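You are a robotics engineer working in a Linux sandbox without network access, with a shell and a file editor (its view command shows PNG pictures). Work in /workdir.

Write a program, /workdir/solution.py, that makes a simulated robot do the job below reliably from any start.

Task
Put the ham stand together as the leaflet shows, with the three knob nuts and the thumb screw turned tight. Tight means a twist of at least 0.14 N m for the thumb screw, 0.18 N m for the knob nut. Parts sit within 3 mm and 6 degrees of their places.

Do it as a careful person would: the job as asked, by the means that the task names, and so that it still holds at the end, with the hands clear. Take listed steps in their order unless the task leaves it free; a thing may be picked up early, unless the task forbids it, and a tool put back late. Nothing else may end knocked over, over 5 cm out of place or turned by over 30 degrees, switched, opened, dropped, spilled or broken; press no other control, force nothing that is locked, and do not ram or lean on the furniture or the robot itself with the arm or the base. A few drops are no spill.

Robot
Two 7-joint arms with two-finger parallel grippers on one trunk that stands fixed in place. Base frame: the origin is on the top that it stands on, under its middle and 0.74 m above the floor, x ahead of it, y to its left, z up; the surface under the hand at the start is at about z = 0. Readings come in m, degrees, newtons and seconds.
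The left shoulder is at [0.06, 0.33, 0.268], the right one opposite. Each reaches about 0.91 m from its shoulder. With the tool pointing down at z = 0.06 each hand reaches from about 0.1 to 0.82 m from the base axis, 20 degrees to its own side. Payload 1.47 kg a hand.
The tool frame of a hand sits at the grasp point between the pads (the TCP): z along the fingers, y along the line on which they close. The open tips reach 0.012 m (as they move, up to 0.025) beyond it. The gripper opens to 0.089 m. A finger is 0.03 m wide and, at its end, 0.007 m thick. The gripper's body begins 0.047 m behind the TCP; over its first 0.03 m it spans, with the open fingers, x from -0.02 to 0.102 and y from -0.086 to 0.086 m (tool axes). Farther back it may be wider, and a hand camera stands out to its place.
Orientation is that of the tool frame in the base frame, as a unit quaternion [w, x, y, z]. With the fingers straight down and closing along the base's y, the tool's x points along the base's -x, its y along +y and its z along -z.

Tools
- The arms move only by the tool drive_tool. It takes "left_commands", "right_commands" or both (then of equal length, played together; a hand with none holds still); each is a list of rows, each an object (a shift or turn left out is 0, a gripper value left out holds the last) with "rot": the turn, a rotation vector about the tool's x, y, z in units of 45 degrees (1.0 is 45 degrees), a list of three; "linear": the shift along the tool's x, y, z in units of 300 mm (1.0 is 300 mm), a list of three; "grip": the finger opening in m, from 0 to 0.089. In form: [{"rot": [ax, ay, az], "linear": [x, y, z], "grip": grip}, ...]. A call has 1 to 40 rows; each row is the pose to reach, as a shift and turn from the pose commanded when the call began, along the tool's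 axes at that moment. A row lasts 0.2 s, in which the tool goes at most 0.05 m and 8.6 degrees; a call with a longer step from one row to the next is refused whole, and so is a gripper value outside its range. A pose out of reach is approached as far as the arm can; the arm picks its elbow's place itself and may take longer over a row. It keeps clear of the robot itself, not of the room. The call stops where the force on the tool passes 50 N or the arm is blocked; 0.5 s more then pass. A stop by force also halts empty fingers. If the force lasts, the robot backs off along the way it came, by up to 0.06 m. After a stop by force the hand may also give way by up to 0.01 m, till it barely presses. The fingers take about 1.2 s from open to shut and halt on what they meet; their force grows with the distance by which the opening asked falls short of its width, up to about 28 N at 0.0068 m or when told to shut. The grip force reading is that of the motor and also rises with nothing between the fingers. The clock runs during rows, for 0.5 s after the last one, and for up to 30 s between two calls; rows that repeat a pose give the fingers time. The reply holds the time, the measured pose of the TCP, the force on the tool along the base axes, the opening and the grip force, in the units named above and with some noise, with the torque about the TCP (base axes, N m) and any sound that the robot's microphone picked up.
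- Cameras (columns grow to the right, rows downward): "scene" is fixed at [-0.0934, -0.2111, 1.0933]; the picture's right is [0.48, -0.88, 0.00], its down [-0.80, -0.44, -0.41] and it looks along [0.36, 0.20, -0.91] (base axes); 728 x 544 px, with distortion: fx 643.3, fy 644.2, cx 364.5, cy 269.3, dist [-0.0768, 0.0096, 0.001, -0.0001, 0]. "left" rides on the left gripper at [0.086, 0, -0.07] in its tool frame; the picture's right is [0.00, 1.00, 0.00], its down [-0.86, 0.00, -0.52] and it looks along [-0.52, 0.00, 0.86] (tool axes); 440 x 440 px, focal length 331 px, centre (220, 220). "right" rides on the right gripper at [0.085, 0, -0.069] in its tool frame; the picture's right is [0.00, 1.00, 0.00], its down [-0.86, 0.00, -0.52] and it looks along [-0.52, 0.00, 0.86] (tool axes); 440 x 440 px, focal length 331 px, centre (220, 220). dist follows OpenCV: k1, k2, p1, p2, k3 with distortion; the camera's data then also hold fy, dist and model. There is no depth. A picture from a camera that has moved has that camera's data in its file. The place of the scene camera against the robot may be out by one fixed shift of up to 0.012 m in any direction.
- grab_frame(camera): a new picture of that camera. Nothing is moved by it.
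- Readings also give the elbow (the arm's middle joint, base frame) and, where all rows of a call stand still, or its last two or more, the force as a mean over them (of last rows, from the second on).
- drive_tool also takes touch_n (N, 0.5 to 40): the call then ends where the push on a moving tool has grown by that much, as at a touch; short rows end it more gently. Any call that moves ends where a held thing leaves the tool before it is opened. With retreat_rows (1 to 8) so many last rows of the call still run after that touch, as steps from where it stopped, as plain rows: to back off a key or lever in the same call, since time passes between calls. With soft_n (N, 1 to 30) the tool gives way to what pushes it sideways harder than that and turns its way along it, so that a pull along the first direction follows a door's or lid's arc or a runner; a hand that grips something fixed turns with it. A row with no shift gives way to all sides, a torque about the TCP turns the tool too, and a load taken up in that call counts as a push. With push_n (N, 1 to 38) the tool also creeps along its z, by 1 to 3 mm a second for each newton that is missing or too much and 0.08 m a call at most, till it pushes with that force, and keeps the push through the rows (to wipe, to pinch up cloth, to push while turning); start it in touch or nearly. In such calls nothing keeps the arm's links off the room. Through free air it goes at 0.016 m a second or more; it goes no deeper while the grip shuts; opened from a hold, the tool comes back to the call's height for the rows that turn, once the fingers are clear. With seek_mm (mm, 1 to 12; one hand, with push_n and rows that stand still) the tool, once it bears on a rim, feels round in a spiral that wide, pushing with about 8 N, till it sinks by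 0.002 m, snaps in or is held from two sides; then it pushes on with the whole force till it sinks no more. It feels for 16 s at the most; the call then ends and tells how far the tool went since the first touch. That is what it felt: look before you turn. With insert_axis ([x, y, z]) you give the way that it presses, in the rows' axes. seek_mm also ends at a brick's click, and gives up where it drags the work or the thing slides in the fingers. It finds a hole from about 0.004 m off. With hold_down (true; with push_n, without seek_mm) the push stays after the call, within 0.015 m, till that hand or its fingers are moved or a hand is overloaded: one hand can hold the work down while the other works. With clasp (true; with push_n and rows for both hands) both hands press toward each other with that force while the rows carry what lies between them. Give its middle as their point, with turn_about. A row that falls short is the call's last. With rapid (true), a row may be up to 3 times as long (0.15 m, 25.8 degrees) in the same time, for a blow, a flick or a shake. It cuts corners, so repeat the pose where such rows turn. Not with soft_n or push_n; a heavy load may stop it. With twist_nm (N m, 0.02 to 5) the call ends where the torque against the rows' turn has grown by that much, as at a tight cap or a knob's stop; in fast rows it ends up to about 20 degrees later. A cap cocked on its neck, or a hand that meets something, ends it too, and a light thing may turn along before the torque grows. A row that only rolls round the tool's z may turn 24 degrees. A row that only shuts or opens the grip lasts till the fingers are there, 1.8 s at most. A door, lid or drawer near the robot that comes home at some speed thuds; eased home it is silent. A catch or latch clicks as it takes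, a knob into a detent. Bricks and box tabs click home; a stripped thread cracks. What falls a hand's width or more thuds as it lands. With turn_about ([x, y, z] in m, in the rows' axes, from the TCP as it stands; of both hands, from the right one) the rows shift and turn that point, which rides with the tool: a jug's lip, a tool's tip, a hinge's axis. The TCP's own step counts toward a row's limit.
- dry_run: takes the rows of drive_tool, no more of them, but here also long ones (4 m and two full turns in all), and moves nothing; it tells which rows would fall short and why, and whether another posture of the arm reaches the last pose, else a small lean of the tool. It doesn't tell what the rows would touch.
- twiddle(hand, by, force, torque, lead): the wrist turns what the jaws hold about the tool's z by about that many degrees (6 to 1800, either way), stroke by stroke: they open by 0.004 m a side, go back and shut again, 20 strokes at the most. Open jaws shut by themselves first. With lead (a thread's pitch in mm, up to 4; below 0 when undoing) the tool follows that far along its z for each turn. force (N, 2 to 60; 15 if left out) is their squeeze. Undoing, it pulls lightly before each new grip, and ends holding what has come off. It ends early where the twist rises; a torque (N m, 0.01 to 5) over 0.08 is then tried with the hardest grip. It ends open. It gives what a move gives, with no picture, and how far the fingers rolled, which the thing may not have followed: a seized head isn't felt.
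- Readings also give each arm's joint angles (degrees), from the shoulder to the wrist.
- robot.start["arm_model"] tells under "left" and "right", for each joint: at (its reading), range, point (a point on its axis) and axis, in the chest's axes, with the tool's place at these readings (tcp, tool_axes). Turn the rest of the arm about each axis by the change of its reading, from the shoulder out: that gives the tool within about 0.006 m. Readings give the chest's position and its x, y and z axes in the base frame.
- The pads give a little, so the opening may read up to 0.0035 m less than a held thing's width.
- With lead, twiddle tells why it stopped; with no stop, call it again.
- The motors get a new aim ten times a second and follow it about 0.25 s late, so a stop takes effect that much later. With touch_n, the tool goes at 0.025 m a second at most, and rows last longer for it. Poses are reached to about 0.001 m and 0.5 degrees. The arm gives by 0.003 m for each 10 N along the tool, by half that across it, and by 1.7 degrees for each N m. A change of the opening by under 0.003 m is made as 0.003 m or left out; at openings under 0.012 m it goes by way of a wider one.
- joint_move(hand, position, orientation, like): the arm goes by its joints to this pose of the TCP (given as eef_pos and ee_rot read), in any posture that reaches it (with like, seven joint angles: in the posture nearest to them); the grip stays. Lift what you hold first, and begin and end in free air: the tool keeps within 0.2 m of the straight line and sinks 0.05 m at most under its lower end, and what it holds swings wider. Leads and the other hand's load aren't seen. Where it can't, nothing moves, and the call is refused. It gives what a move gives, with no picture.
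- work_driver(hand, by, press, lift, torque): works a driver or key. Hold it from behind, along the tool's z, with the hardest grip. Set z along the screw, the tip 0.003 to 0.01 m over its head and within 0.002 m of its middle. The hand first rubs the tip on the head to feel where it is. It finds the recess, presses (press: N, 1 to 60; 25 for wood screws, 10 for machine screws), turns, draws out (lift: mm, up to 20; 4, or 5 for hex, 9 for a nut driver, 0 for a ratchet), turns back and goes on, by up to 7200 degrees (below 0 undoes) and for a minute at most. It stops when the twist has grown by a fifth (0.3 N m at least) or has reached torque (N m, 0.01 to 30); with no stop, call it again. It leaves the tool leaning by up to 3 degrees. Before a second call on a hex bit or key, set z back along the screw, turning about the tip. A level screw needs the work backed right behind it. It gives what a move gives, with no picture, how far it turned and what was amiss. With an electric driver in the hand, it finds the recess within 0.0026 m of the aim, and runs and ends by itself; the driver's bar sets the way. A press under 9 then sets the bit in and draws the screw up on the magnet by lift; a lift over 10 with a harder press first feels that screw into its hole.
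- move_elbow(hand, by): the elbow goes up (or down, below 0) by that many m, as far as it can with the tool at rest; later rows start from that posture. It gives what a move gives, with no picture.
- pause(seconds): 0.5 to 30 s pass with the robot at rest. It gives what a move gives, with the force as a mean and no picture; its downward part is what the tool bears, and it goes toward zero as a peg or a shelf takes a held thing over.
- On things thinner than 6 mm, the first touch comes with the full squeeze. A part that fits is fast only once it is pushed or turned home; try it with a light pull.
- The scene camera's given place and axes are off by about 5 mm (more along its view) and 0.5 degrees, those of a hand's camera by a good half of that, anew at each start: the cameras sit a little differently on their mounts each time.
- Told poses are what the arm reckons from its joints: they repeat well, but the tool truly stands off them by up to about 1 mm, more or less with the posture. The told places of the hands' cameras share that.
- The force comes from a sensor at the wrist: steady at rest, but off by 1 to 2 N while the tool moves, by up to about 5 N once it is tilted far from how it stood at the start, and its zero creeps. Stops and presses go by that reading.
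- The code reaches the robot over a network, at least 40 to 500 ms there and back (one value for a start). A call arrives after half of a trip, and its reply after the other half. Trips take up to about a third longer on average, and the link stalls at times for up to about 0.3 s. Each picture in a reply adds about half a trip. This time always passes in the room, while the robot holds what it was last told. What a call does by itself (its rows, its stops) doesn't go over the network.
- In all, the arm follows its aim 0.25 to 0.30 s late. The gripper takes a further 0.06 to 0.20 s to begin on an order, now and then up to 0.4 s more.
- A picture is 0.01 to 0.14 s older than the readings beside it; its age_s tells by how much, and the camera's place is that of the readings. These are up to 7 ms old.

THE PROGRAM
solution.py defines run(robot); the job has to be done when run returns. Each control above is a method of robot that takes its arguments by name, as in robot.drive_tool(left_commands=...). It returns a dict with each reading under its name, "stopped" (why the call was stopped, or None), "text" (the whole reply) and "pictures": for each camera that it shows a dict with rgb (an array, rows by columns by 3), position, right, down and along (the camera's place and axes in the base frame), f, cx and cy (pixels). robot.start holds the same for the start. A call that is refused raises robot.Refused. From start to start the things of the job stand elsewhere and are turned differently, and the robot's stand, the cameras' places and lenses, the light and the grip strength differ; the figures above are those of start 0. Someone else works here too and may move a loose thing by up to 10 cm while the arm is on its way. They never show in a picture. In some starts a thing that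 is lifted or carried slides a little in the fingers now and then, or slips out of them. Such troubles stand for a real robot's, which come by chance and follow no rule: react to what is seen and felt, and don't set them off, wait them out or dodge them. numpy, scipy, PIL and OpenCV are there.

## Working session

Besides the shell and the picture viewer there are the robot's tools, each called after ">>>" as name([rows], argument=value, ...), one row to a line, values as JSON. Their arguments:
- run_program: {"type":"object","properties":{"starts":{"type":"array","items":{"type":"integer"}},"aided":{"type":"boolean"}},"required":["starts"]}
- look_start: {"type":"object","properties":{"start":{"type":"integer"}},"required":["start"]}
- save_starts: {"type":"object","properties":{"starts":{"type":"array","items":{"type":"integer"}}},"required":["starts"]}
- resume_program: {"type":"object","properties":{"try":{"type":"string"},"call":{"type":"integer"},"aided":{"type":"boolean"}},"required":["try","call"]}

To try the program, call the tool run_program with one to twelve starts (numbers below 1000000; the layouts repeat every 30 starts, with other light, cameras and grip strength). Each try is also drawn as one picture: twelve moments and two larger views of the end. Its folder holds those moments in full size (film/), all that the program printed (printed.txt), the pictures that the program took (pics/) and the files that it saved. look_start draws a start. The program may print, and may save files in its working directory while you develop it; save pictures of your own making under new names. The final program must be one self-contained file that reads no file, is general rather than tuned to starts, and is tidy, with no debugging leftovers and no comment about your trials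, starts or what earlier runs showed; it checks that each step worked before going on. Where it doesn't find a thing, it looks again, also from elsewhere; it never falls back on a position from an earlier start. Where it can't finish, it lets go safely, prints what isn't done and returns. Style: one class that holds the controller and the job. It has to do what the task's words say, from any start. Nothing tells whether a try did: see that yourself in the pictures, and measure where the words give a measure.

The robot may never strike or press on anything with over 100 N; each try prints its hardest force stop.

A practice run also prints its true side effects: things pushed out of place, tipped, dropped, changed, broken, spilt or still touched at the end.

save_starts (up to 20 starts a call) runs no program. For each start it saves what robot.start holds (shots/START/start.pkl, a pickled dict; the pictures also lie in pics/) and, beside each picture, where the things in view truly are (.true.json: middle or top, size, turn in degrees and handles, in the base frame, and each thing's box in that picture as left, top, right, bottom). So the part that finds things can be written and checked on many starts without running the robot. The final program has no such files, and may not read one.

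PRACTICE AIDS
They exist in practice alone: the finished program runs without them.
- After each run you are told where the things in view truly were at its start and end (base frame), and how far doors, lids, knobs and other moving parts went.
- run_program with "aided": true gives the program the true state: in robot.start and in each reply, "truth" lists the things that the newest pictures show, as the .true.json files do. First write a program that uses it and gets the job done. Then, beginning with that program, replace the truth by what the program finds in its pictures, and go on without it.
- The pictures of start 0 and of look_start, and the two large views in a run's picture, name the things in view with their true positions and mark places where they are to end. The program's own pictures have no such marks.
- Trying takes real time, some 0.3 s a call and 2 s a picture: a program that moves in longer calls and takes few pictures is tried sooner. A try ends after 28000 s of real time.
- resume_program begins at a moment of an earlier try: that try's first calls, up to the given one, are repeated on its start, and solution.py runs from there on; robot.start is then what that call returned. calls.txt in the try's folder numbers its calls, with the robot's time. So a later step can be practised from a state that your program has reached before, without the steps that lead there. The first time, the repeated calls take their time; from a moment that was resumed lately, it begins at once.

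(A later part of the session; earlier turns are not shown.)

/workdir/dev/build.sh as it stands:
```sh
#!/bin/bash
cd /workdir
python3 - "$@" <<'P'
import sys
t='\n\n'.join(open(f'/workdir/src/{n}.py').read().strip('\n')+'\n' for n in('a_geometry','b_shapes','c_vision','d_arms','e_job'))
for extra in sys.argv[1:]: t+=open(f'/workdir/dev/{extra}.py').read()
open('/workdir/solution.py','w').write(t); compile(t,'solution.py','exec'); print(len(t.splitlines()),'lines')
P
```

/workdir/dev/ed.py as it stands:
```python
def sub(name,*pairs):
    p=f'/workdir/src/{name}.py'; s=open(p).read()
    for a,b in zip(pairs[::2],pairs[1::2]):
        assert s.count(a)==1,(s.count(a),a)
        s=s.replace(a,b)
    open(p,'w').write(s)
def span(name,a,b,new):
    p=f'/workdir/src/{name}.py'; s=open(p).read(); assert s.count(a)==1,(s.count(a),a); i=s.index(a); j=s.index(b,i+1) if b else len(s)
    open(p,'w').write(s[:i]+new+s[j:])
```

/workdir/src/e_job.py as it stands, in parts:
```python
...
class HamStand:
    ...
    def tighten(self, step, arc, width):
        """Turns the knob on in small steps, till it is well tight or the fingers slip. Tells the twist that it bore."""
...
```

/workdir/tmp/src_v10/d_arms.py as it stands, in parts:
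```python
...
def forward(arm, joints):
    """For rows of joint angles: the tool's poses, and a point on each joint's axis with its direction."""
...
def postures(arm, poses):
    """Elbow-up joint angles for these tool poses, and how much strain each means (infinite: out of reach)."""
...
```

```bash
cd /workdir; grep -n "TROUBLE" runs/028_*/dbg.txt | grep -v slipped; echo; n=$(grep -n "not down on its seat" runs/028_start278/dbg.txt | cut -d: -f1); sed -n "$((n-42)),$((n+45))p" runs/028_start278/dbg.txt | cut -c1-210
```

```text
runs/028_start275/dbg.txt:137:!! TROUBLE the right hand fell short of a pose: out of reach
runs/028_start275/dbg.txt:148:!! TROUBLE the right hand fell short of a pose: out of reach
runs/028_start275/dbg.txt:293:!! TROUBLE no grip fits the block
runs/028_start275/dbg.txt:295:!! TROUBLE no grip fits the block
runs/028_start278/dbg.txt:172:!! TROUBLE the first knob nut is tight but not down on its seat
runs/028_start288/dbg.txt:565:!! TROUBLE the fingers do not get down round the thumb screw

85 199s drive fingers<tighten r 1  [234.4, 184.6, 64.4] y-11.3 F [0.56, -0.27, -0.25] T [0.02, 0.05, -0.01] w 0.0392 0.0 j [26, -3, 110]  
86 202s drive move<tighten r 8  [234.5, 184.9, 64.9] y37.6 F [0.6, -0.3, -0.4] T [0.05, 0.09, -0.01] w 0.0392 0.0 j [26, 6, 111]  
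87 203s drive fingers<tighten r 1  [234.4, 184.6, 64.9] y37.4 F [0.96, -0.94, 0.02] T [0.02, 0.1, -0.02] w 0.0312 27.0 j [26, 6, 111]  
88 205s drive tighten<screw_down r 2  [234.4, 184.6, 64.9] y35.2 F [0.6, -0.2, -0.1] T [-0.02, 0.06, 0.03] w 0.0312 27.1 j [26, 6, 110]  
89 206s drive tighten<screw_down r 2  [234.4, 184.6, 64.9] y32.5 F [0.5, -0.3, -0.3] T [0.03, 0.06, 0.01] w 0.0312 27.1 j [26, 6, 111]  
90 207s drive tighten<screw_down r 2  [234.4, 184.6, 64.9] y30.3 F [0.9, -0.6, 0.0] T [0.05, 0.08, 0.01] w 0.0312 27.2 j [26, 5, 111]  
91 209s drive tighten<screw_down r 2  [234.4, 184.6, 64.9] y27.5 F [0.6, -0.3, 0.0] T [0.02, 0.05, 0.02] w 0.0312 26.8 j [26, 5, 111]  
92 210s drive tighten<screw_down r 2  [234.4, 184.6, 64.9] y25.0 F [0.3, -0.4, -0.2] T [0.06, 0.06, 0.02] w 0.0312 26.9 j [26, 4, 111]  
93 211s drive tighten<screw_down r 2  [234.4, 184.6, 64.8] y22.7 F [0.3, -0.2, 0.1] T [0.02, 0.09, 0.01] w 0.0312 27.4 j [26, 4, 111]  
94 213s drive tighten<screw_down r 2  [234.4, 184.6, 64.8] y20.1 F [0.3, -0.2, -0.1] T [0.02, 0.04, 0.01] w 0.0312 27.1 j [26, 4, 111]  
95 214s drive tighten<screw_down r 2  [234.4, 184.6, 64.8] y17.8 F [0.8, -0.1, -0.3] T [0.01, 0.08, 0.02] w 0.0312 26.6 j [26, 3, 111]  
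96 215s drive tighten<screw_down r 2  [234.4, 184.6, 64.8] y14.9 F [0.5, -0.3, -0.3] T [0.05, 0.07, 0.01] w 0.0312 26.8 j [26, 3, 111]  
   TW 0.02666666666666667 [0.03, 0.01, 0.01, 0.02, 0.02, 0.01, 0.01, 0.02, 0.01]
97 217s drive fingers<screw_down r 1  [234.4, 184.6, 64.8] y14.9 F [0.54, -0.3, -0.29] T [0.08, 0.05, 0.0] w 0.0388 0.0 j [26, 3, 111]  
98 218s drive move<screw_down r 4  [234.3, 185.1, 64.8] y37.7 F [0.7, -0.1, -0.3] T [0.01, 0.1, 0.0] w 0.0388 0.0 j [26, 7, 110]  
99 230s drive strokes<screw_down r 40 {'twist_nm': 0.22} [234.1, 184.7, 64.3] y-37.4 F [0.4, -0.4, -0.3] T [0.06, 0.07, 0.01] w 0.0392 0.0 j [26, -7, 111] stopped in row 36 (right hand): the torque grew by the 
100 231s drive fingers<tighten r 1  [234.2, 184.6, 64.3] y-37.4 F [0.51, -0.05, -0.2] T [0.01, 0.06, 0.0] w 0.0392 0.1 j [26, -7, 111]  
101 234s drive move<tighten r 11  [234.2, 184.8, 64.3] y37.4 F [0.3, -0.8, 0.3] T [0.08, 0.06, -0.03] w 0.0392 0.0 j [26, 8, 110]  
102 236s drive fingers<tighten r 1  [234.5, 184.8, 64.4] y37.4 F [0.56, -0.56, -0.01] T [0.05, 0.11, -0.02] w 0.0304 25.8 j [26, 8, 110]  
103 237s drive tighten<screw_down r 2  [234.4, 184.8, 64.4] y35.4 F [1.8, -1.1, -0.2] T [0.31, 0.1, 0.08] w 0.0304 25.6 j [26, 7, 110]  
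104 238s drive tighten<screw_down r 2  [234.5, 184.9, 64.4] y33.6 F [2.1, 0.0, 0.0] T [0.0, 0.17, 0.58] w 0.0304 26.2 j [27, 7, 110]  
105 240s drive tighten<screw_down r 2  [234.7, 185.1, 64.5] y30.9 F [1.3, 3.0, 4.2] T [-0.76, 1.02, 0.84] w 0.0304 25.9 j [27, 6, 110]  
   TW 0.5299999999999999 [0.08, 0.58, 0.84]
106 241s drive fingers<screw_down r 1  [234.2, 184.8, 64.5] y30.0 F [0.86, 0.78, -0.44] T [0.06, 0.09, -0.01] w 0.0433 0.0 j [26, 6, 110]  
107 243s drive move<screw_down r 4  [233.8, 185.1, 114.7] y30.0 F [0.9, -0.5, -0.4] T [0.07, 0.13, 0.0] w 0.0433 0.1 j [22, 7, 108]  
108 pic right
   fit 17 board  0.93/0.93 L589 [-0.6, -0.2, -0.0] 0.0d err [0.1, -0.1, -0.4] yaw0 tilt 0/0
   fit 18 nut  0.73/0.80 L348 [1.3, 0.7, 7.9] 2.0d err [0.8, 0.3, 1.9] yaw-1 tilt 1/0
   misfit first knob nut [-0.7, 1.4, 7.9] 79.3 False
109 248s drive travel<vantage r 13  [194.1, 172.7, 170.0] y107.2 F [1.0, -0.5, -0.2] T [0.08, 0.14, 0.0] w 0.0883 0.2 j [13, 19, 111]  
110 251s drive travel<vantage r 13  [148.7, 153.7, 180.4] y-159.9 F [0.9, -0.7, 0.0] T [0.11, 0.14, -0.01] w 0.0883 0.1 j [8, 31, 116]  
111 253s joint travel<vantage r 0  [148.9, 153.4, 180.5] y-160.0 F [0.6, -0.6, -0.1] T [0.08, 0.1, 0.0] w 0.0883 0.1 j [7, 9, 116]  
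112 pic right
   fit 19 board  0.79/0.79 L1465 [0.1, -0.1, 0.1] 0.0d err [0.2, -0.2, -0.3] yaw0 tilt 0/0
   fit 20 nut  0.73/0.74 L580 [-1.1, -0.5, -1.8] 10.8d err [-0.2, -0.2, 0.1] yaw-2 tilt 1/0
   misfit first knob nut [-0.3, 0.2, 6.1] 138.0 False
113 259s drive travel<vantage r 18  [215.6, 134.8, 181.0] y69.9 F [0.7, -0.5, -0.2] T [0.07, 0.11, 0.0] w 0.0883 0.2 j [6, -5, 117]  
114 264s drive travel<vantage r 18  [279.0, 106.9, 180.5] y-59.9 F [1.0, -0.6, 0.2] T [0.08, 0.15, 0.0] w 0.0883 0.1 j [7, -19, 117]  
115 pic right
   fit 21 board  0.85/0.85 L2488 [0.2, -0.1, 0.1] 0.0d err [0.4, -0.3, -0.3] yaw0 tilt 0/0
   fit 22 nut  0.77/0.77 L784 [-0.3, -0.1, -0.3] 9.7d err [-0.2, -0.4, -0.1] yaw1 tilt 0/0
   misfit first knob nut [-0.1, -0.1, 5.8] 140.3 False
!! TROUBLE the first knob nut is tight but not down on its seat
== STEP first knob nut after call 115
116 268s drive travel<vantage r 9  [246.3, 185.0, 179.7] y0.0 F [1.0, -0.4, -0.4] T [0.06, 0.14, 0.0] w 0.0883 0.0 j [18, -9, 103]  
117 pic right
118 274s drive travel<vantage r 19  [196.5, 171.2, 362.3] y100.1 F [0.8, -0.5, -0.1] T [0.07, 0.12, 0.0] w 0.0883 0.0 j [9, 5, 84]  
119 279s drive travel<vantage r 18  [149.3, 154.3, 180.5] y-160.1 F [0.6, -0.3, -0.4] T [0.05, 0.09, 0.0] w 0.0883 0.1 j [7, 6, 116]  
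120 pic right
   fit 23 board  0.80/0.80 L1593 [-0.3, 0.0, -0.2] 0.0d err [0.0, -0.2, -0.5] yaw0 tilt 0/0
   fit 24 nut  0.79/0.78 L481 [0.1, -0.1, 0.1] 0.8d err [-0.4, -0.5, -0.2] yaw-0 tilt 0/0
   misfit first knob nut [0.0, 0.0, 5.9] 139.5 True
121 284s drive travel<screw_down r 13  [196.4, 173.2, 170.0] y107.0 F [0.7, -0.9, -0.2] T [0.13, 0.11, -0.01] w 0.0433 0.1 j [13, 0, 110]  
122 288s drive travel<screw_down r 12  [233.2, 184.9, 114.2] y37.7 F [1.0, -0.4, -0.1] T [0.06, 0.17, 0.0] w 0.0433 0.1 j [22, -10, 109]  
123 pic right
   fit 25 board  0.94/0.93 L530 [0.1, 0.1, -0.0] 0.0d err [0.1, -0.2, -0.5] yaw0 tilt 0/0
124 290s drive move<screw_down r 2  [233.8, 184.6, 93.1] y37.2 F [1.3, -0.5, 0.0] T [0.09, 0.18, -0.01] w 0.0433 0.1 j [24, -12, 110]  
125 292s drive feel<screw_down r 7 {'touch_n': 6} [233.1, 184.1, 64.2] y37.7 F [1.2, -0.4, 0.0] T [0.06, 0.17, 0.0] w 0.0433 0.1 j [27, -11, 110]  
126 305s drive strokes<screw_down r 40 {'twist_nm': 0.22} [233.0, 185.6, 64.9] y37.9 F [0.8, -0.6, -0.4] T [0.09, 0.12, 0.01] w 0.0392 0.0 j [26, -11, 111]  
127 318s drive strokes<screw_down r 40 {'twist_nm': 0.22} [234.4, 184.7, 64.7] y37.2 F [1.6, -0.7, -0.2] T [0.11, 0.25, 0.0] w 0.0392 0.0 j [27, -9, 110]  
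128 332s drive strokes<screw_down r 40 {'twist_nm': 0.22} [233.4, 184.6, 64.7] y37.4 F [0.5, -0.8, -0.2] T [0.11, 0.07, 0.0] w 0.0396 0.0 j [26, -10, 111]  
129 344s drive strokes<screw_down r 40 {'twist_nm': 0.22} [234.2, 184.1, 64.6] y37.6 F [1.2, -1.0, -0.3] T [0.15, 0.18, -0.01] w 0.0392 0.1 j [26, -10, 111]  
130 358s drive strokes<screw_down r 40 {'twist_nm': 0.22} [232.9, 184.3, 64.9] y37.3 F [1.2, -0.8, -0.1] T [0.14, 0.17, 0.0] w 0.0392 0.1 j [26, -11, 111]  
131 365s drive strokes<screw_down r 40 {'twist_nm': 0.22} [233.3, 184.0, 64.3] y37.8 F [0.2, 0.4, 0.0] T [0.09, 0.11, 0.1] w 0.0304 9.9 j [26, -10, 111] stopped in row 21 (right hand): the torque grew by the am
132 366s drive fingers<tighten r 1  [234.4, 182.9, 64.0] y37.4 F [0.52, -0.29, 0.14] T [0.11, 0.1, -0.09] w 0.0396 0.2 j [26, -10, 111]  
133 368s drive move<tighten r 2  [233.0, 185.4, 64.9] y37.7 F [0.9, -0.9, -0.1] T [0.13, 0.14, 0.0] w 0.0396 0.1 j [26, -10, 110]  
134 369s drive fingers<tighten r 1  [234.0, 184.4, 64.7] y37.6 F [1.68, -1.99, 0.27] T [0.13, 0.21, -0.06] w 0.0304 27.7 j [26, -10, 110]  
135 371s drive tighten<screw_down r 2  [234.0, 184.4, 64.7] y35.2 F [3.7, -2.6, -0.4] T [0.17, 0.16, 0.07] w 0.0304 28.1 j [26, -10, 110]  
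136 372s drive tighten<screw_down r 2  [234.0, 184.4, 64.7] y32.8 F [3.7, -3.5, 1.0] T [-0.02, 0.17, 0.02] w 0.0304 27.7 j [27, -11, 110]  
137 373s drive tighten<screw_down r 2  [234.0, 184.4, 64.7] y30.4 F [3.4, -3.8, 1.5] T [-0.1, 0.08, 0.03] w 0.0304 27.5 j [27, -11, 110]  
138 374s drive tighten<screw_down r 2  [234.0, 184.4, 64.7] y28.0 F [3.0, -3.2, 1.2] T [-0.15, 0.07, 0.12] w 0.0304 27.6 j [27, -12, 110]  
139 376s drive tighten<screw_down r 2  [234.0, 184.4, 64.7] y25.7 F [4.1, -1.5, -0.2] T [0.23, 0.23, 0.2] w 0.0304 27.6 j [27, -12, 110]  
140 377s drive tighten<screw_down r 2  [234.0, 184.4, 64.6] y23.0 F [3.9, -1.7, -0.4] T [-0.11, 0.05, 0.22] w 0.0304 28.0 j [27, -12, 110]  
141 379s drive tighten<screw_down r 2  [234.0, 184.4, 64.6] y20.5 F [4.3, -2.7, 0.0] T [-0.06, 0.05, 0.26] w 0.0304 27.9 j [27, -13, 110]  
142 380s drive tighten<screw_down r 2  [233.9, 184.4, 64.6] y18.1 F [3.7, -4.6, 1.2] T [0.23, 0.05, 0.14] w 0.0304 27.8 j [27, -13, 110]  
143 381s drive tighten<screw_down r 2  [234.0, 184.4, 64.6] y15.9 F [4.5, -1.6, -0.3] T [-0.03, 0.13, 0.39] w 0.0304 27.9 j [27, -13, 110]  
144 383s drive tighten<screw_down r 2  [233.9, 184.4, 64.6] y13.3 F [4.2, -1.9, -0.2] T [0.26, 0.12, 0.39] w 0.0304 27.8 j [27, -14, 110]  
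   TW 0.3066666666666667 [0.07, 0.02, 0.03, 0.12, 0.2, 0.22, 0.26, 0.14, 0.39, 0.39]
145 385s drive fingers<screw_down r 1  [233.9, 184.4, 64.5] y13.2 F [1.18, -0.91, -0.25] T [0.09, 0.15, 0.0] w 0.0424 0.1 j [27, -14, 110]  
146 386s drive move<screw_down r 4  [232.9, 184.7, 114.5] y12.7 F [0.9, -0.3, -0.1] T [0.06, 0.13, 0.0] w 0.0424 0.0 j [22, -14, 109]  
147 pic right
   fit 26 board  0.95/0.95 L716 [-0.1, -0.2, 0.1] 0.1d err [0.0, -0.4, -0.4] yaw0 tilt 0/0
   fit 27 nut  0.83/0.84 L311 [0.6, 0.1, 1.2] 4.1d err [0.1, 0.4, 1.3] yaw-0 tilt 0/0
   misfit first knob nut [-0.1, 0.6, 1.2] 179.6 True
== STEP second knob nut after call 147
-- grasp nut right lean 0 > 0 w 0.031
148 392s drive travel<grasp r 13  [424.1, -82.2, 117.8] y-18.9 F [1.1, -0.7, -0.2] T [0.12, 0.15, 0.0] w 0.0463 0.0 j [4, -28, 132]  
149 394s joint travel<grasp r 0  [424.6, -81.4, 116.8] y-18.8 F [1.1, -0.6, -0.6] T [0.1, 0.17, 0.0] w 0.0463 0.0 j [4, -2, 132]  
```

```bash
cd /workdir; n=$(grep -n "not down on its seat" runs/028_start278/dbg.txt | cut -d: -f1); sed -n "$((n-78)),$((n-42))p" runs/028_start278/dbg.txt | cut -c1-230; grep -h "TW " runs/028_*/dbg.txt | cut -c1-200
```

```text
62 pic right
   fit 8 nut  0.82/0.83 L291 [-0.2, -0.5, 0.0] 0.5d err [-0.7, 0.4, -0.5] yaw-0 tilt 0/0
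63 154s drive move<grasp r 3  [475.3, 65.2, 72.1] y24.8 F [0.8, 0.0, 0.0] T [0.0, 0.12, 0.01] w 0.0476 0.0 j [32, 20, 102]  
64 pic right
   fit 9 nut  0.78/0.81 L355 [0.8, -0.2, 0.1] 0.5d err [0.1, 0.2, -0.4] yaw-1 tilt 0/0
65 156s drive move<grasp r 2  [475.2, 65.1, 72.1] y25.0 F [0.6, 0.0, 0.0] T [0.0, 0.1, -0.01] w 0.0476 0.1 j [32, 20, 102]  
66 159s drive feel<grasp r 9 {'touch_n': 6} [475.0, 65.1, 36.7] y24.4 F [0.6, 0.0, -0.3] T [0.01, 0.1, 0.01] w 0.0472 0.0 j [36, 19, 103]  
67 161s drive fingers<grasp r 1  [475.0, 65.0, 36.8] y24.4 F [0.43, -0.16, -0.03] T [0.01, 0.07, -0.01] w 0.0312 27.9 j [36, 19, 103]  
68 163s drive move<pick r 5  [475.0, 65.1, 86.6] y24.4 F [0.5, 0.2, -0.5] T [-0.02, 0.07, 0.0] w 0.0312 28.0 j [30, 20, 102]  
69 166s drive travel<set_in r 13  [235.5, 186.1, 129.0] y14.9 F [0.7, 0.0, 0.2] T [-0.02, 0.12, 0.0] w 0.0312 28.1 j [23, 28, 107]  
70 168s joint travel<set_in r 0  [235.4, 185.9, 129.5] y15.1 F [0.7, -0.2, -0.5] T [0.03, 0.11, 0.0] w 0.0312 28.0 j [20, 2, 108]  
71 pic right
   fit 10 nut held 0.89/0.89 L423 [0.4, 0.1, 0.4] 0.2d err [0.8, 0.1, 0.7] yaw0 tilt 0/0
   fit 11 board  0.97/0.97 L737 [-0.4, -0.2, -0.6] 0.0d err [0.2, 0.4, -0.3] yaw0 tilt 0/0
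72 171s drive move<set_in r 3  [234.6, 184.3, 87.1] y15.1 F [1.0, -0.1, -0.7] T [0.02, 0.15, 0.0] w 0.0312 27.6 j [24, 2, 110]  
73 pic right
   fit 12 nut held 0.92/0.92 L341 [-0.0, 0.0, 0.0] 0.2d err [0.9, 0.4, 0.3] yaw0 tilt 0/0
   fit 13 board  0.93/0.93 L1274 [-0.2, -0.3, -0.5] 0.0d err [-0.0, 0.1, -0.8] yaw0 tilt 0/0
74 173s drive move<set_in r 2  [234.6, 184.6, 81.2] y15.1 F [0.4, 0.1, -0.3] T [-0.03, 0.07, 0.0] w 0.0312 27.2 j [24, 2, 110]  
   above [0.3, 0.3, 14.9]
75 175s drive feel<set_in r 8 {'touch_n': 4} [234.4, 184.8, 74.9] y14.9 F [1.3, 0.1, 0.4] T [-0.03, 0.09, -0.03] w 0.0312 27.1 j [25, 2, 110] stopped in row 7 (right hand): the force on the tool changed by as much as was asked; th
   above [0.2, -0.1, 8.6]
76 178s drive set_in r 6 {'push_n': 3} [234.4, 184.8, 74.8] y-15.3 F [0.7, -3.9, 3.1] T [0.01, 0.11, 0.04] w 0.0312 27.1 j [25, -3, 110]  
   above [0.4, -0.1, 8.5]
77 180s drive fingers<release r 1  [234.4, 184.8, 74.8] y-15.3 F [0.63, -0.27, 0.08] T [0.02, 0.08, -0.01] w 0.0433 0.0 j [25, -3, 110]  
78 182s drive move<release r 5  [234.2, 184.7, 154.0] y-15.2 F [0.3, -0.3, 0.0] T [0.05, 0.06, 0.01] w 0.0433 0.1 j [18, -2, 106]  
79 pic right
   fit 14 board  0.96/0.96 L716 [-0.5, -0.2, 0.5] 0.1d err [-0.6, -0.1, -0.3] yaw0 tilt 0/0
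   fit 15 nut  0.79/0.80 L294 [0.7, -0.1, 0.6] 0.3d err [0.5, -0.5, 1.2] yaw0 tilt 0/0
   misfit first knob nut [0.1, 0.6, 9.1] 45.0 True
80 185s drive travel<screw_down r 8  [233.9, 185.8, 115.1] y37.4 F [0.3, -0.2, -0.3] T [0.04, 0.04, 0.0] w 0.0433 0.0 j [22, 6, 108]  
81 pic right
   fit 16 board  0.97/0.97 L525 [0.2, 0.3, -0.1] 0.0d err [-0.3, 0.1, -0.4] yaw0 tilt 0/0
82 187s drive move<screw_down r 2  [234.0, 184.2, 92.5] y37.4 F [0.2, 0.0, -0.3] T [0.01, 0.03, 0.0] w 0.0433 0.0 j [23, 5, 110]  
83 190s drive feel<screw_down r 7 {'touch_n': 6} [234.8, 184.7, 64.7] y37.7 F [0.9, 0.1, -0.1] T [0.01, 0.13, 0.0] w 0.0433 0.1 j [26, 6, 111]  
84 198s drive strokes<screw_down r 40 {'twist_nm': 0.22} [234.4, 184.6, 64.4] y-11.3 F [1.2, -0.9, -0.5] T [0.05, 0.06, -0.01] w 0.0304 26.0 j [26, -3, 110] stopped in row 24 (right hand): the torque grew by the amount asked 
85 199s drive fingers<tighten r 1  [234.4, 184.6, 64.4] y-11.3 F [0.56, -0.27, -0.25] T [0.02, 0.05, -0.01] w 0.0392 0.0 j [26, -3, 110]  
   TW 0.33666666666666667 [0.36, 0.32, 0.33]
   TW 0.3333333333333333 [-0.01, 0.15, 0.23, 0.39, 0.35]
   TW 0.37666666666666665 [0.41, 0.37, 0.35]
   TW 0.38000000000000006 [-0.01, 0.0, 0.01, -0.01, 0.0, 0.01, 0.18, 0.42, 0.54]
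   TW 0.02666666666666667 [0.01, 0.02, 0.02, 0.01, 0.02, 0.01, 0.01, 0.01, 0.03]
   TW 0.2733333333333334 [0.19, 0.21, 0.14, 0.11, 0.07, 0.06, -0.04, 0.2, 0.27, 0.31, 0.21, 0.25, 0.21, 0.17, 0.15]
   TW 0.22999999999999998 [0.21, 0.1, 0.1, 0.13, 0.06, 0.03, 0.18, 0.27, 0.2, 0.25, 0.22, 0.22, 0.21, 0.2, 0.17, 0.14]
   TW 0.2333333333333333 [0.28, 0.2, 0.16, 0.2, 0.16, 0.08]
   TW 0.31 [0.02, 0.02, 0.48, 0.46]
   TW 0.02666666666666667 [0.02, 0.02, 0.03, 0.02, 0.02, 0.03, 0.02, 0.03, 0.02]
   TW 0.3133333333333333 [0.03, 0.01, 0.23, 0.36, 0.35]
   TW 0.26 [0.27, 0.26, 0.28, 0.21, 0.26, 0.25, 0.1]
   TW 0.27 [0.15, 0.23, 0.38, 0.32, 0.23, 0.23, 0.26]
   TW 0.2733333333333334 [0.05, 0.05, 0.05, 0.09, 0.45, 0.4]
   TW 0.3833333333333333 [0.3, 0.42, 0.46]
   TW 0.036666666666666674 [0.04, 0.03, 0.04, 0.03, 0.03, 0.04, 0.03, 0.04, 0.02]
   TW 0.01333333333333333 [0.03, 0.02, 0.03, 0.04, 0.03, 0.02, 0.02, 0.03, 0.03]
   TW 0.3333333333333333 [0.03, 0.24, 0.41, 0.38]
   TW 0.023333333333333334 [0.02, 0.03, 0.02, 0.01, 0.03, 0.02, 0.01, 0.03, 0.02]
   TW 0.023333333333333334 [0.03, 0.02, 0.02, 0.02, 0.02, 0.01, 0.02, 0.01, 0.03]
   TW 0.30666666666666664 [0.14, 0.22, 0.2, 0.13, 0.02, 0.15, 0.19, 0.48, 0.25]
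   TW 0.023333333333333334 [0.02, 0.01, 0.03, 0.02, 0.02, 0.02, 0.02, 0.02, 0.02]
   TW 0.023333333333333334 [0.0, 0.01, 0.0, 0.0, -0.01, 0.0, 0.01, 0.01, 0.02]
   TW 0.25666666666666665 [0.01, 0.0, 0.02, 0.31, 0.44]
   TW 0.02666666666666667 [0.03, 0.01, 0.01, 0.02, 0.02, 0.01, 0.01, 0.02, 0.01]
   TW 0.5299999999999999 [0.08, 0.58, 0.84]
   TW 0.3066666666666667 [0.07, 0.02, 0.03, 0.12, 0.2, 0.22, 0.26, 0.14, 0.39, 0.39]
   TW 0.3566666666666667 [0.02, 0.23, 0.42, 0.42]
   TW 0.37999999999999995 [0.34, 0.4, 0.43]
   TW 0.3166666666666667 [0.0, 0.01, 0.0, 0.01, 0.0, 0.01, 0.03, 0.4, 0.55]
   TW 0.4033333333333333 [0.4, 0.4, 0.41]
   TW 0.02333333333333333 [0.03, 0.03, 0.03, 0.01, 0.02, 0.03, 0.03, 0.04, 0.02]
   TW 0.02666666666666667 [0.03, 0.02, 0.02, 0.01, 0.01, 0.02, 0.03, 0.02, 0.03]
   TW 0.02666666666666667 [0.03, 0.02, 0.01, 0.02, 0.03, 0.02, 0.03, 0.03, 0.02]
   TW 0.3433333333333333 [0.23, 0.41, 0.39]
   TW 0.4033333333333333 [0.46, 0.36, 0.36]
   TW 0.016666666666666666 [-0.01, -0.01, -0.02, -0.01, -0.01, -0.02, 0.0, -0.01, 0.0]
   TW 0.29000000000000004 [-0.02, -0.02, -0.02, 0.0, -0.01, 0.44, 0.38]
   TW 0.016666666666666666 [0.01, 0.02, -0.04, 0.01, 0.01, 0.0, 0.01, 0.02, 0.02]
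   TW 0.2966666666666667 [0.16, 0.08, 0.04, 0.17, 0.26, 0.35, 0.28]
   TW 0.3033333333333333 [0.04, 0.2, 0.29, 0.42]
   TW 0.24666666666666667 [0.26, 0.26, 0.22, 0.15, 0.27, 0.19, 0.2, 0.05]
   TW 0.25333333333333335 [0.01, 0.01, 0.0, 0.0, 0.0, 0.01, 0.01, 0.01, 0.09, 0.32, 0.2, 0.27]
   TW 0.2933333333333334 [0.27, 0.2, 0.16, 0.19, 0.03, 0.25, 0.32, 0.34]
   TW 0.21 [0.26, 0.24, 0.19, 0.1, 0.15]
   TW 0.3233333333333333 [0.23, 0.17, 0.08, 0.23, 0.38, 0.42]
   TW 0.02 [0.0, 0.0, -0.01, 0.0, 0.0, 0.0, 0.02, 0.02, 0.02]
   TW 0.35333333333333333 [-0.01, 0.15, 0.43, 0.45]
   TW 0.3466666666666667 [0.12, 0.2, 0.06, 0.09, 0.01, 0.13, 0.27, 0.4, 0.37]
   TW 0.27 [0.26, 0.28, 0.27, 0.15, 0.17]
   TW 0.31666666666666665 [0.1, 0.22, 0.41, 0.26]
   TW 0.4133333333333334 [-0.03, 0.14, 0.43, 0.55]
   TW 0.27666666666666667 [0.04, 0.25, 0.12, 0.3, 0.27, 0.28, 0.31, 0.21, 0.3, 0.29, 0.19, 0.08]
   TW 0.3 [0.23, 0.4, 0.27]
   TW 0.2733333333333334 [0.21, 0.33, 0.28, 0.15, 0.25, 0.14]
   TW 0.38999999999999996 [0.01, 0.02, 0.02, 0.01, 0.02, 0.02, 0.01, 0.01, 0.22, 0.51, 0.5]
   TW 0.016666666666666666 [0.03, 0.04, 0.04, 0.03, 0.04, 0.04, 0.03, 0.03, 0.04]
   TW 0.043333333333333335 [0.04, 0.04, 0.03, 0.03, 0.05, 0.05, 0.05, 0.05, 0.06]
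   TW 0.02666666666666667 [0.04, 0.05, 0.03, 0.04, 0.05, 0.05, 0.04, 0.03, 0.05]
   TW 0.3533333333333333 [0.22, 0.15, 0.0, 0.03, 0.15, 0.3, 0.36, 0.46]
   TW 0.32999999999999996 [0.11, 0.09, 0.17, 0.02, 0.03, 0.23, 0.29, 0.41, 0.35]
   TW 0.24333333333333332 [0.3, 0.27, 0.22, 0.1]
   TW 0.019999999999999997 [0.01, 0.01, 0.02, 0.03, 0.02, 0.03, 0.03, 0.03, 0.02]
   TW 0.2833333333333334 [0.03, 0.36, 0.46]
   TW 0.01 [0.02, 0.02, 0.01, 0.0, 0.03, 0.02, 0.01, 0.02, 0.02]
   TW 0.006666666666666667 [0.0, -0.01, 0.02, 0.0, 0.0, -0.02, 0.02, -0.01, 0.01]
   TW 0.016666666666666666 [0.03, 0.03, 0.02, 0.03, 0.03, 0.02, 0.03, 0.02, 0.03]
   TW 0.013333333333333334 [0.03, 0.02, 0.01, 0.02, 0.03, 0.02, 0.01, 0.02, 0.03]
   TW 0.31666666666666665 [0.0, 0.14, 0.22, 0.23, 0.29, 0.3, 0.36]
   TW 0.34 [0.14, 0.04, 0.05, 0.19, 0.31, 0.36, 0.38]
   TW 0.25666666666666665 [0.24, 0.26, 0.27, 0.23, 0.19, 0.16]
   TW 0.016666666666666666 [0.0, 0.0, 0.0, 0.0, 0.0, 0.01, 0.01, 0.02, 0.02]
   TW 0.31 [0.01, 0.01, 0.02, 0.16, 0.37, 0.4]
```

```bash
cd /workdir; sed -n 122,160p runs/028_start275/dbg.txt | cut -c1-260; echo; sed -n 553,575p runs/028_start288/dbg.txt | cut -c1-260
```

```text
   fit 13 nut held 0.86/0.87 L422 [0.7, 0.3, 0.6] 0.2d err [-0.4, 0.2, -0.5] yaw-0 tilt 0/0
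   fit 14 board  0.98/0.98 L751 [-0.1, 0.6, -0.4] 0.2d err [0.1, 1.0, -0.7] yaw0 tilt 0/0
84 166s drive move<set_in r 3  [211.9, 311.5, 88.4] y17.9 F [-0.1, 0.4, -0.6] T [-0.05, -0.01, 0.01] w 0.0304 25.7 j [46, 10, 73]  
85 pic right
   fit 15 nut held 0.89/0.89 L332 [-0.1, -0.0, -0.1] 0.1d err [-0.2, 0.0, 0.6] yaw-0 tilt 0/0
   fit 16 board  0.97/0.97 L1310 [-0.1, -0.1, -0.2] 0.0d err [-0.0, 0.9, -0.9] yaw0 tilt 0/0
86 168s drive move<set_in r 2  [211.1, 310.9, 81.5] y17.9 F [-0.4, 0.3, -0.1] T [-0.04, -0.06, 0.0] w 0.0304 26.0 j [47, 10, 74]  
   above [0.2, 0.1, 14.7]
87 170s drive feel<set_in r 8 {'touch_n': 4} [211.0, 310.7, 74.8] y17.8 F [0.0, 0.4, 0.6] T [-0.09, 0.0, 0.01] w 0.0304 26.0 j [47, 10, 74] stopped in row 8 (right hand): the force on the tool changed by as much as was asked; the commanded pose now lies on the
   above [0.5, -0.5, 8.0]
88 172s drive set_in r 6 {'push_n': 3} [211.0, 311.1, 74.7] y-12.1 F [-0.7, -0.5, 2.7] T [-0.02, -0.09, 0.01] w 0.0304 26.0 j [47, 5, 75]  
   above [0.3, -0.4, 7.9]
89 173s drive fingers<release r 1  [211.1, 311.2, 73.4] y-12.1 F [-0.53, 0.03, 0.81] T [-0.02, -0.09, 0.0] w 0.0423 0.1 j [47, 5, 75]  
90 174s drive move<release r 6  [211.7, 310.1, 130.3] y-12.1 F [-0.3, 0.3, -0.1] T [-0.03, -0.05, 0.0] w 0.0423 0.0 j [43, 5, 72]  {'right hand out of reach, approached as far as the arm can': 'row 4 (row 4: the arm would meet the other arm; short by 0.006 m a
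91 176s drive move<release r 3  [211.2, 311.5, 90.8] y-12.1 F [-0.6, 0.0, 0.0] T [0.01, -0.09, 0.0] w 0.0423 0.0 j [46, 5, 74]  
!! TROUBLE the right hand fell short of a pose: out of reach
== STEP first knob nut after call 91
92 179s drive travel<vantage r 12  [281.2, 253.8, 179.8] y-40.1 F [-0.1, 0.4, -0.1] T [-0.05, -0.02, 0.0] w 0.0884 0.1 j [33, 2, 80]  
93 pic right
94 182s drive travel<vantage r 9  [224.2, 315.7, 180.4] y19.9 F [-0.2, 0.2, -0.1] T [-0.02, -0.04, 0.01] w 0.0884 0.0 j [44, 12, 62]  
95 pic right
   fit 17 board  0.97/0.97 L1667 [-0.1, 0.1, 0.3] 0.1d err [-0.1, 1.1, -0.6] yaw0 tilt 0/0
   fit 18 nut  0.86/0.86 L463 [0.1, -0.1, -0.1] 10.5d err [-0.2, 0.4, 0.1] yaw1 tilt 0/0
   misfit first knob nut [0.2, 0.1, 7.9] 61.4 True
96 185s drive travel<screw_down r 6  [227.2, 306.0, 180.5] y26.9 F [-0.7, 0.4, -0.1] T [-0.05, -0.1, 0.0] w 0.0432 0.0 j [42, 14, 66]  {'right hand out of reach, approached as far as the arm can': 'row 2 (row 2: the arm would meet the other arm; short by 0.009
97 186s drive travel<screw_down r 1  [224.6, 315.5, 181.7] y19.7 F [-0.3, 0.1, 0.2] T [-0.02, -0.06, -0.01] w 0.0432 0.2 j [44, 12, 62]  
!! TROUBLE the right hand fell short of a pose: out of reach
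== STEP first knob nut after call 97
98 188s drive travel<vantage r 9  [280.7, 253.2, 180.0] y-39.9 F [0.0, 0.3, 0.3] T [-0.03, -0.01, -0.01] w 0.0884 0.0 j [32, 2, 80]  
99 pic right
100 191s drive travel<vantage r 9  [223.8, 316.8, 180.5] y20.0 F [-0.1, 0.1, 0.2] T [-0.02, -0.02, -0.01] w 0.0884 0.1 j [44, 13, 61]  
101 pic right
   fit 19 board  0.97/0.97 L1660 [-0.1, -0.1, -0.0] 0.1d err [-0.2, 1.0, -0.6] yaw0 tilt 0/0
   fit 20 nut  0.83/0.84 L462 [-0.5, -0.1, -0.6] 10.6d err [-0.7, 0.4, -0.6] yaw3 tilt 0/0
   misfit first knob nut [0.2, -0.4, 7.2] 62.8 True
-- grasp board right lean 0 > 0 w 0.048
102 196s drive travel<grasp r 7  [281.3, 119.3, 131.7] y2.9 F [-0.1, 0.3, 0.2] T [-0.02, -0.02, 0.01] w 0.0636 0.1 j [12, 10, 119]  
103 pic right
   fit 21 board  0.97/0.97 L1084 [-0.2, -0.2, 0.2] 0.1d err [-0.4, 0.8, -0.5] yaw0 tilt 0/0

367 918s drive travel<park r 14  [422.1, -559.4, 489.6] y-85.0 F [0.2, 0.5, -0.4] T [-0.06, 0.04, 0.0] w 0.0439 0.1 j [10, -21, 60]  
368 922s drive travel<park r 14  [86.8, -628.4, 556.4] y-85.0 F [0.2, 0.2, -0.2] T [-0.01, 0.05, 0.0] w 0.0439 0.1 j [5, -40, 51]  
369 924s joint travel<park r 0  [86.1, -628.7, 555.2] y-85.1 F [0.4, 0.3, -0.5] T [-0.01, 0.07, 0.01] w 0.0439 0.0 j [4, -16, 52]  
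370 926s joint park<screw_down r 0  [86.4, -628.7, 554.6] y-85.0 F [0.6, 0.2, -0.3] T [-0.01, 0.1, 0.02] w 0.0439 0.1 j [6, 52, 52]  
371 928s joint screw_down l 0  [85.8, 628.6, 554.7] y84.9 F [-0.4, 0.8, -0.3] T [-0.14, -0.05, -0.01] w 0.0888 0.0 j [4, 10, 52]  
372 931s drive travel<screw_down l 13  [260.0, 294.1, 330.4] y67.8 F [-0.2, 0.8, -0.4] T [-0.12, -0.03, -0.02] w 0.0439 0.1 j [-76, 30, 138]  
373 pic left
   fit 101 board  0.90/0.90 L800 [-1.0, 0.5, -0.2] 0.1d err [0.0, 0.2, 0.4] yaw-0 tilt 0/0
   fit 102 hoop  0.87/0.87 L619 [0.1, 0.0, -0.1] 0.1d err [-0.5, 0.6, -0.2] yaw0 tilt 0/0
374 933s drive move<screw_down l 2  [258.2, 293.6, 313.0] y67.3 F [-0.2, 1.0, -0.3] T [-0.17, -0.03, -0.03] w 0.0439 0.0 j [-82, 31, 140]  
375 934s drive feel<screw_down l 8 {'touch_n': 6} [258.1, 293.7, 308.9] y67.4 F [-0.4, 0.8, -0.2] T [-0.13, -0.07, -0.03] w 0.0439 0.0 j [-84, 31, 141]  {'left hand out of reach, approached as far as the arm can': "row 2 (row 2: the arm would meet the robot's 
376 936s drive move<screw_down l 2  [258.7, 293.5, 331.1] y67.4 F [-0.6, 0.6, -0.3] T [-0.1, -0.09, -0.03] w 0.0439 0.1 j [-80, 30, 137]  
!! TROUBLE the fingers do not get down round the thumb screw
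== STEP thumb screw after call 376
377 939s drive travel<vantage l 13  [343.1, 262.2, 377.6] y-20.0 F [-0.3, 0.8, -0.2] T [-0.13, -0.05, -0.03] w 0.0888 0.1 j [-51, 36, 121]  
378 941s joint travel<vantage l 0  [343.0, 263.0, 377.1] y-19.9 F [-0.4, 0.9, 0.1] T [-0.15, -0.06, -0.02] w 0.0888 0.1 j [-35, 0, 124]  
379 pic left
380 946s drive travel<vantage l 19  [213.0, 371.4, 378.7] y119.7 F [-0.5, 1.2, -0.4] T [-0.19, -0.07, -0.03] w 0.0888 0.1 j [-61, 8, 134]  
381 pic left
   fit 103 board  0.87/0.87 L1558 [-0.2, 0.4, 0.0] 0.1d err [-0.1, 0.6, 0.4] yaw-0 tilt 0/0
   fit 104 hoop  0.81/0.84 L888 [0.3, 0.0, -0.7] 0.4d err [-0.0, 1.0, -0.9] yaw0 tilt 1/0
   fit 105 screw  0.86/0.87 L436 [0.2, 0.2, -1.2] 9.7d err [-0.5, 0.8, -0.9] yaw3 tilt 0/0
   misfit thumb screw [0.0, -0.2, 7.9] 49.2 True
```

```bash
cd /workdir; export OMP_NUM_THREADS=1 OPENBLAS_NUM_THREADS=1; python3 - <<'P'
import sys; sys.path.insert(0,'dev')
from ed import sub
sub('e_job','''        """Runs the knob down its thread and tightens it. Tells whether it got tight, and then still holds it."""
''','''        """Runs the knob down its thread till it proves tight in two grips. Tells whether it did, and then still holds it."""
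''',
"""                twist = self.tighten(step, arc, width)
                if twist > step.twist:
""","""                if self.tighten(step, arc, width) > step.twist and (twist := self.tighten(step, arc, width)) > step.twist:
""",
"""        arm, (x, y, z, w) = self.arms[self.hand], Rotation.from_matrix(pose[:3, :3]).as_quat().tolist()
        like = postures(arm, pose[None])[0][0] + (-swivel, 0, swivel, 0, 0, 0, 0)
""","""        like = postures(self.arms[self.hand], pose[None])[0][0] + (-swivel, 0, swivel, 0, 0, 0, 0)
        if swivel:
            pose = forward(self.arms[self.hand], like[None])[0][0]
        x, y, z, w = Rotation.from_matrix(pose[:3, :3]).as_quat().tolist()
""")
P
dev/build.sh debug stress; cat dev/sm.py
```

```text
1924 lines
# compact summary of a try: no stroke lines
import sys,re
for d in sys.argv[2:]:
    pat=sys.argv[1]; on=False; print('#####',d)
    for l in open(f'/workdir/runs/{d}/dbg.txt'):
        l=l.rstrip()
        if l.startswith('== STEP'): on=bool(re.search(pat,l))
        if not on or re.match(r'\d+ pic',l) or re.search('strokes|tighten',l): continue
        l=re.sub(r'stopped in row (\d+) \(\w+ hand\): ',r'STOP\1 ',l).replace('the force on the tool changed by as much as was asked','touch')
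        l=re.sub(r"; the commanded pose.*?(\{|$)",r' \1',l); l=re.sub(r"\{'stops so far.*",'',l); l=re.sub(r"\{'\w+ hand out of reach, approached as far as the arm can': ",'SHORT ',l)
        l=re.sub(r' T \[.*?\]','',l).replace(', ',' ').replace('drive ','').replace("'",'')
        print(l[:250])
```

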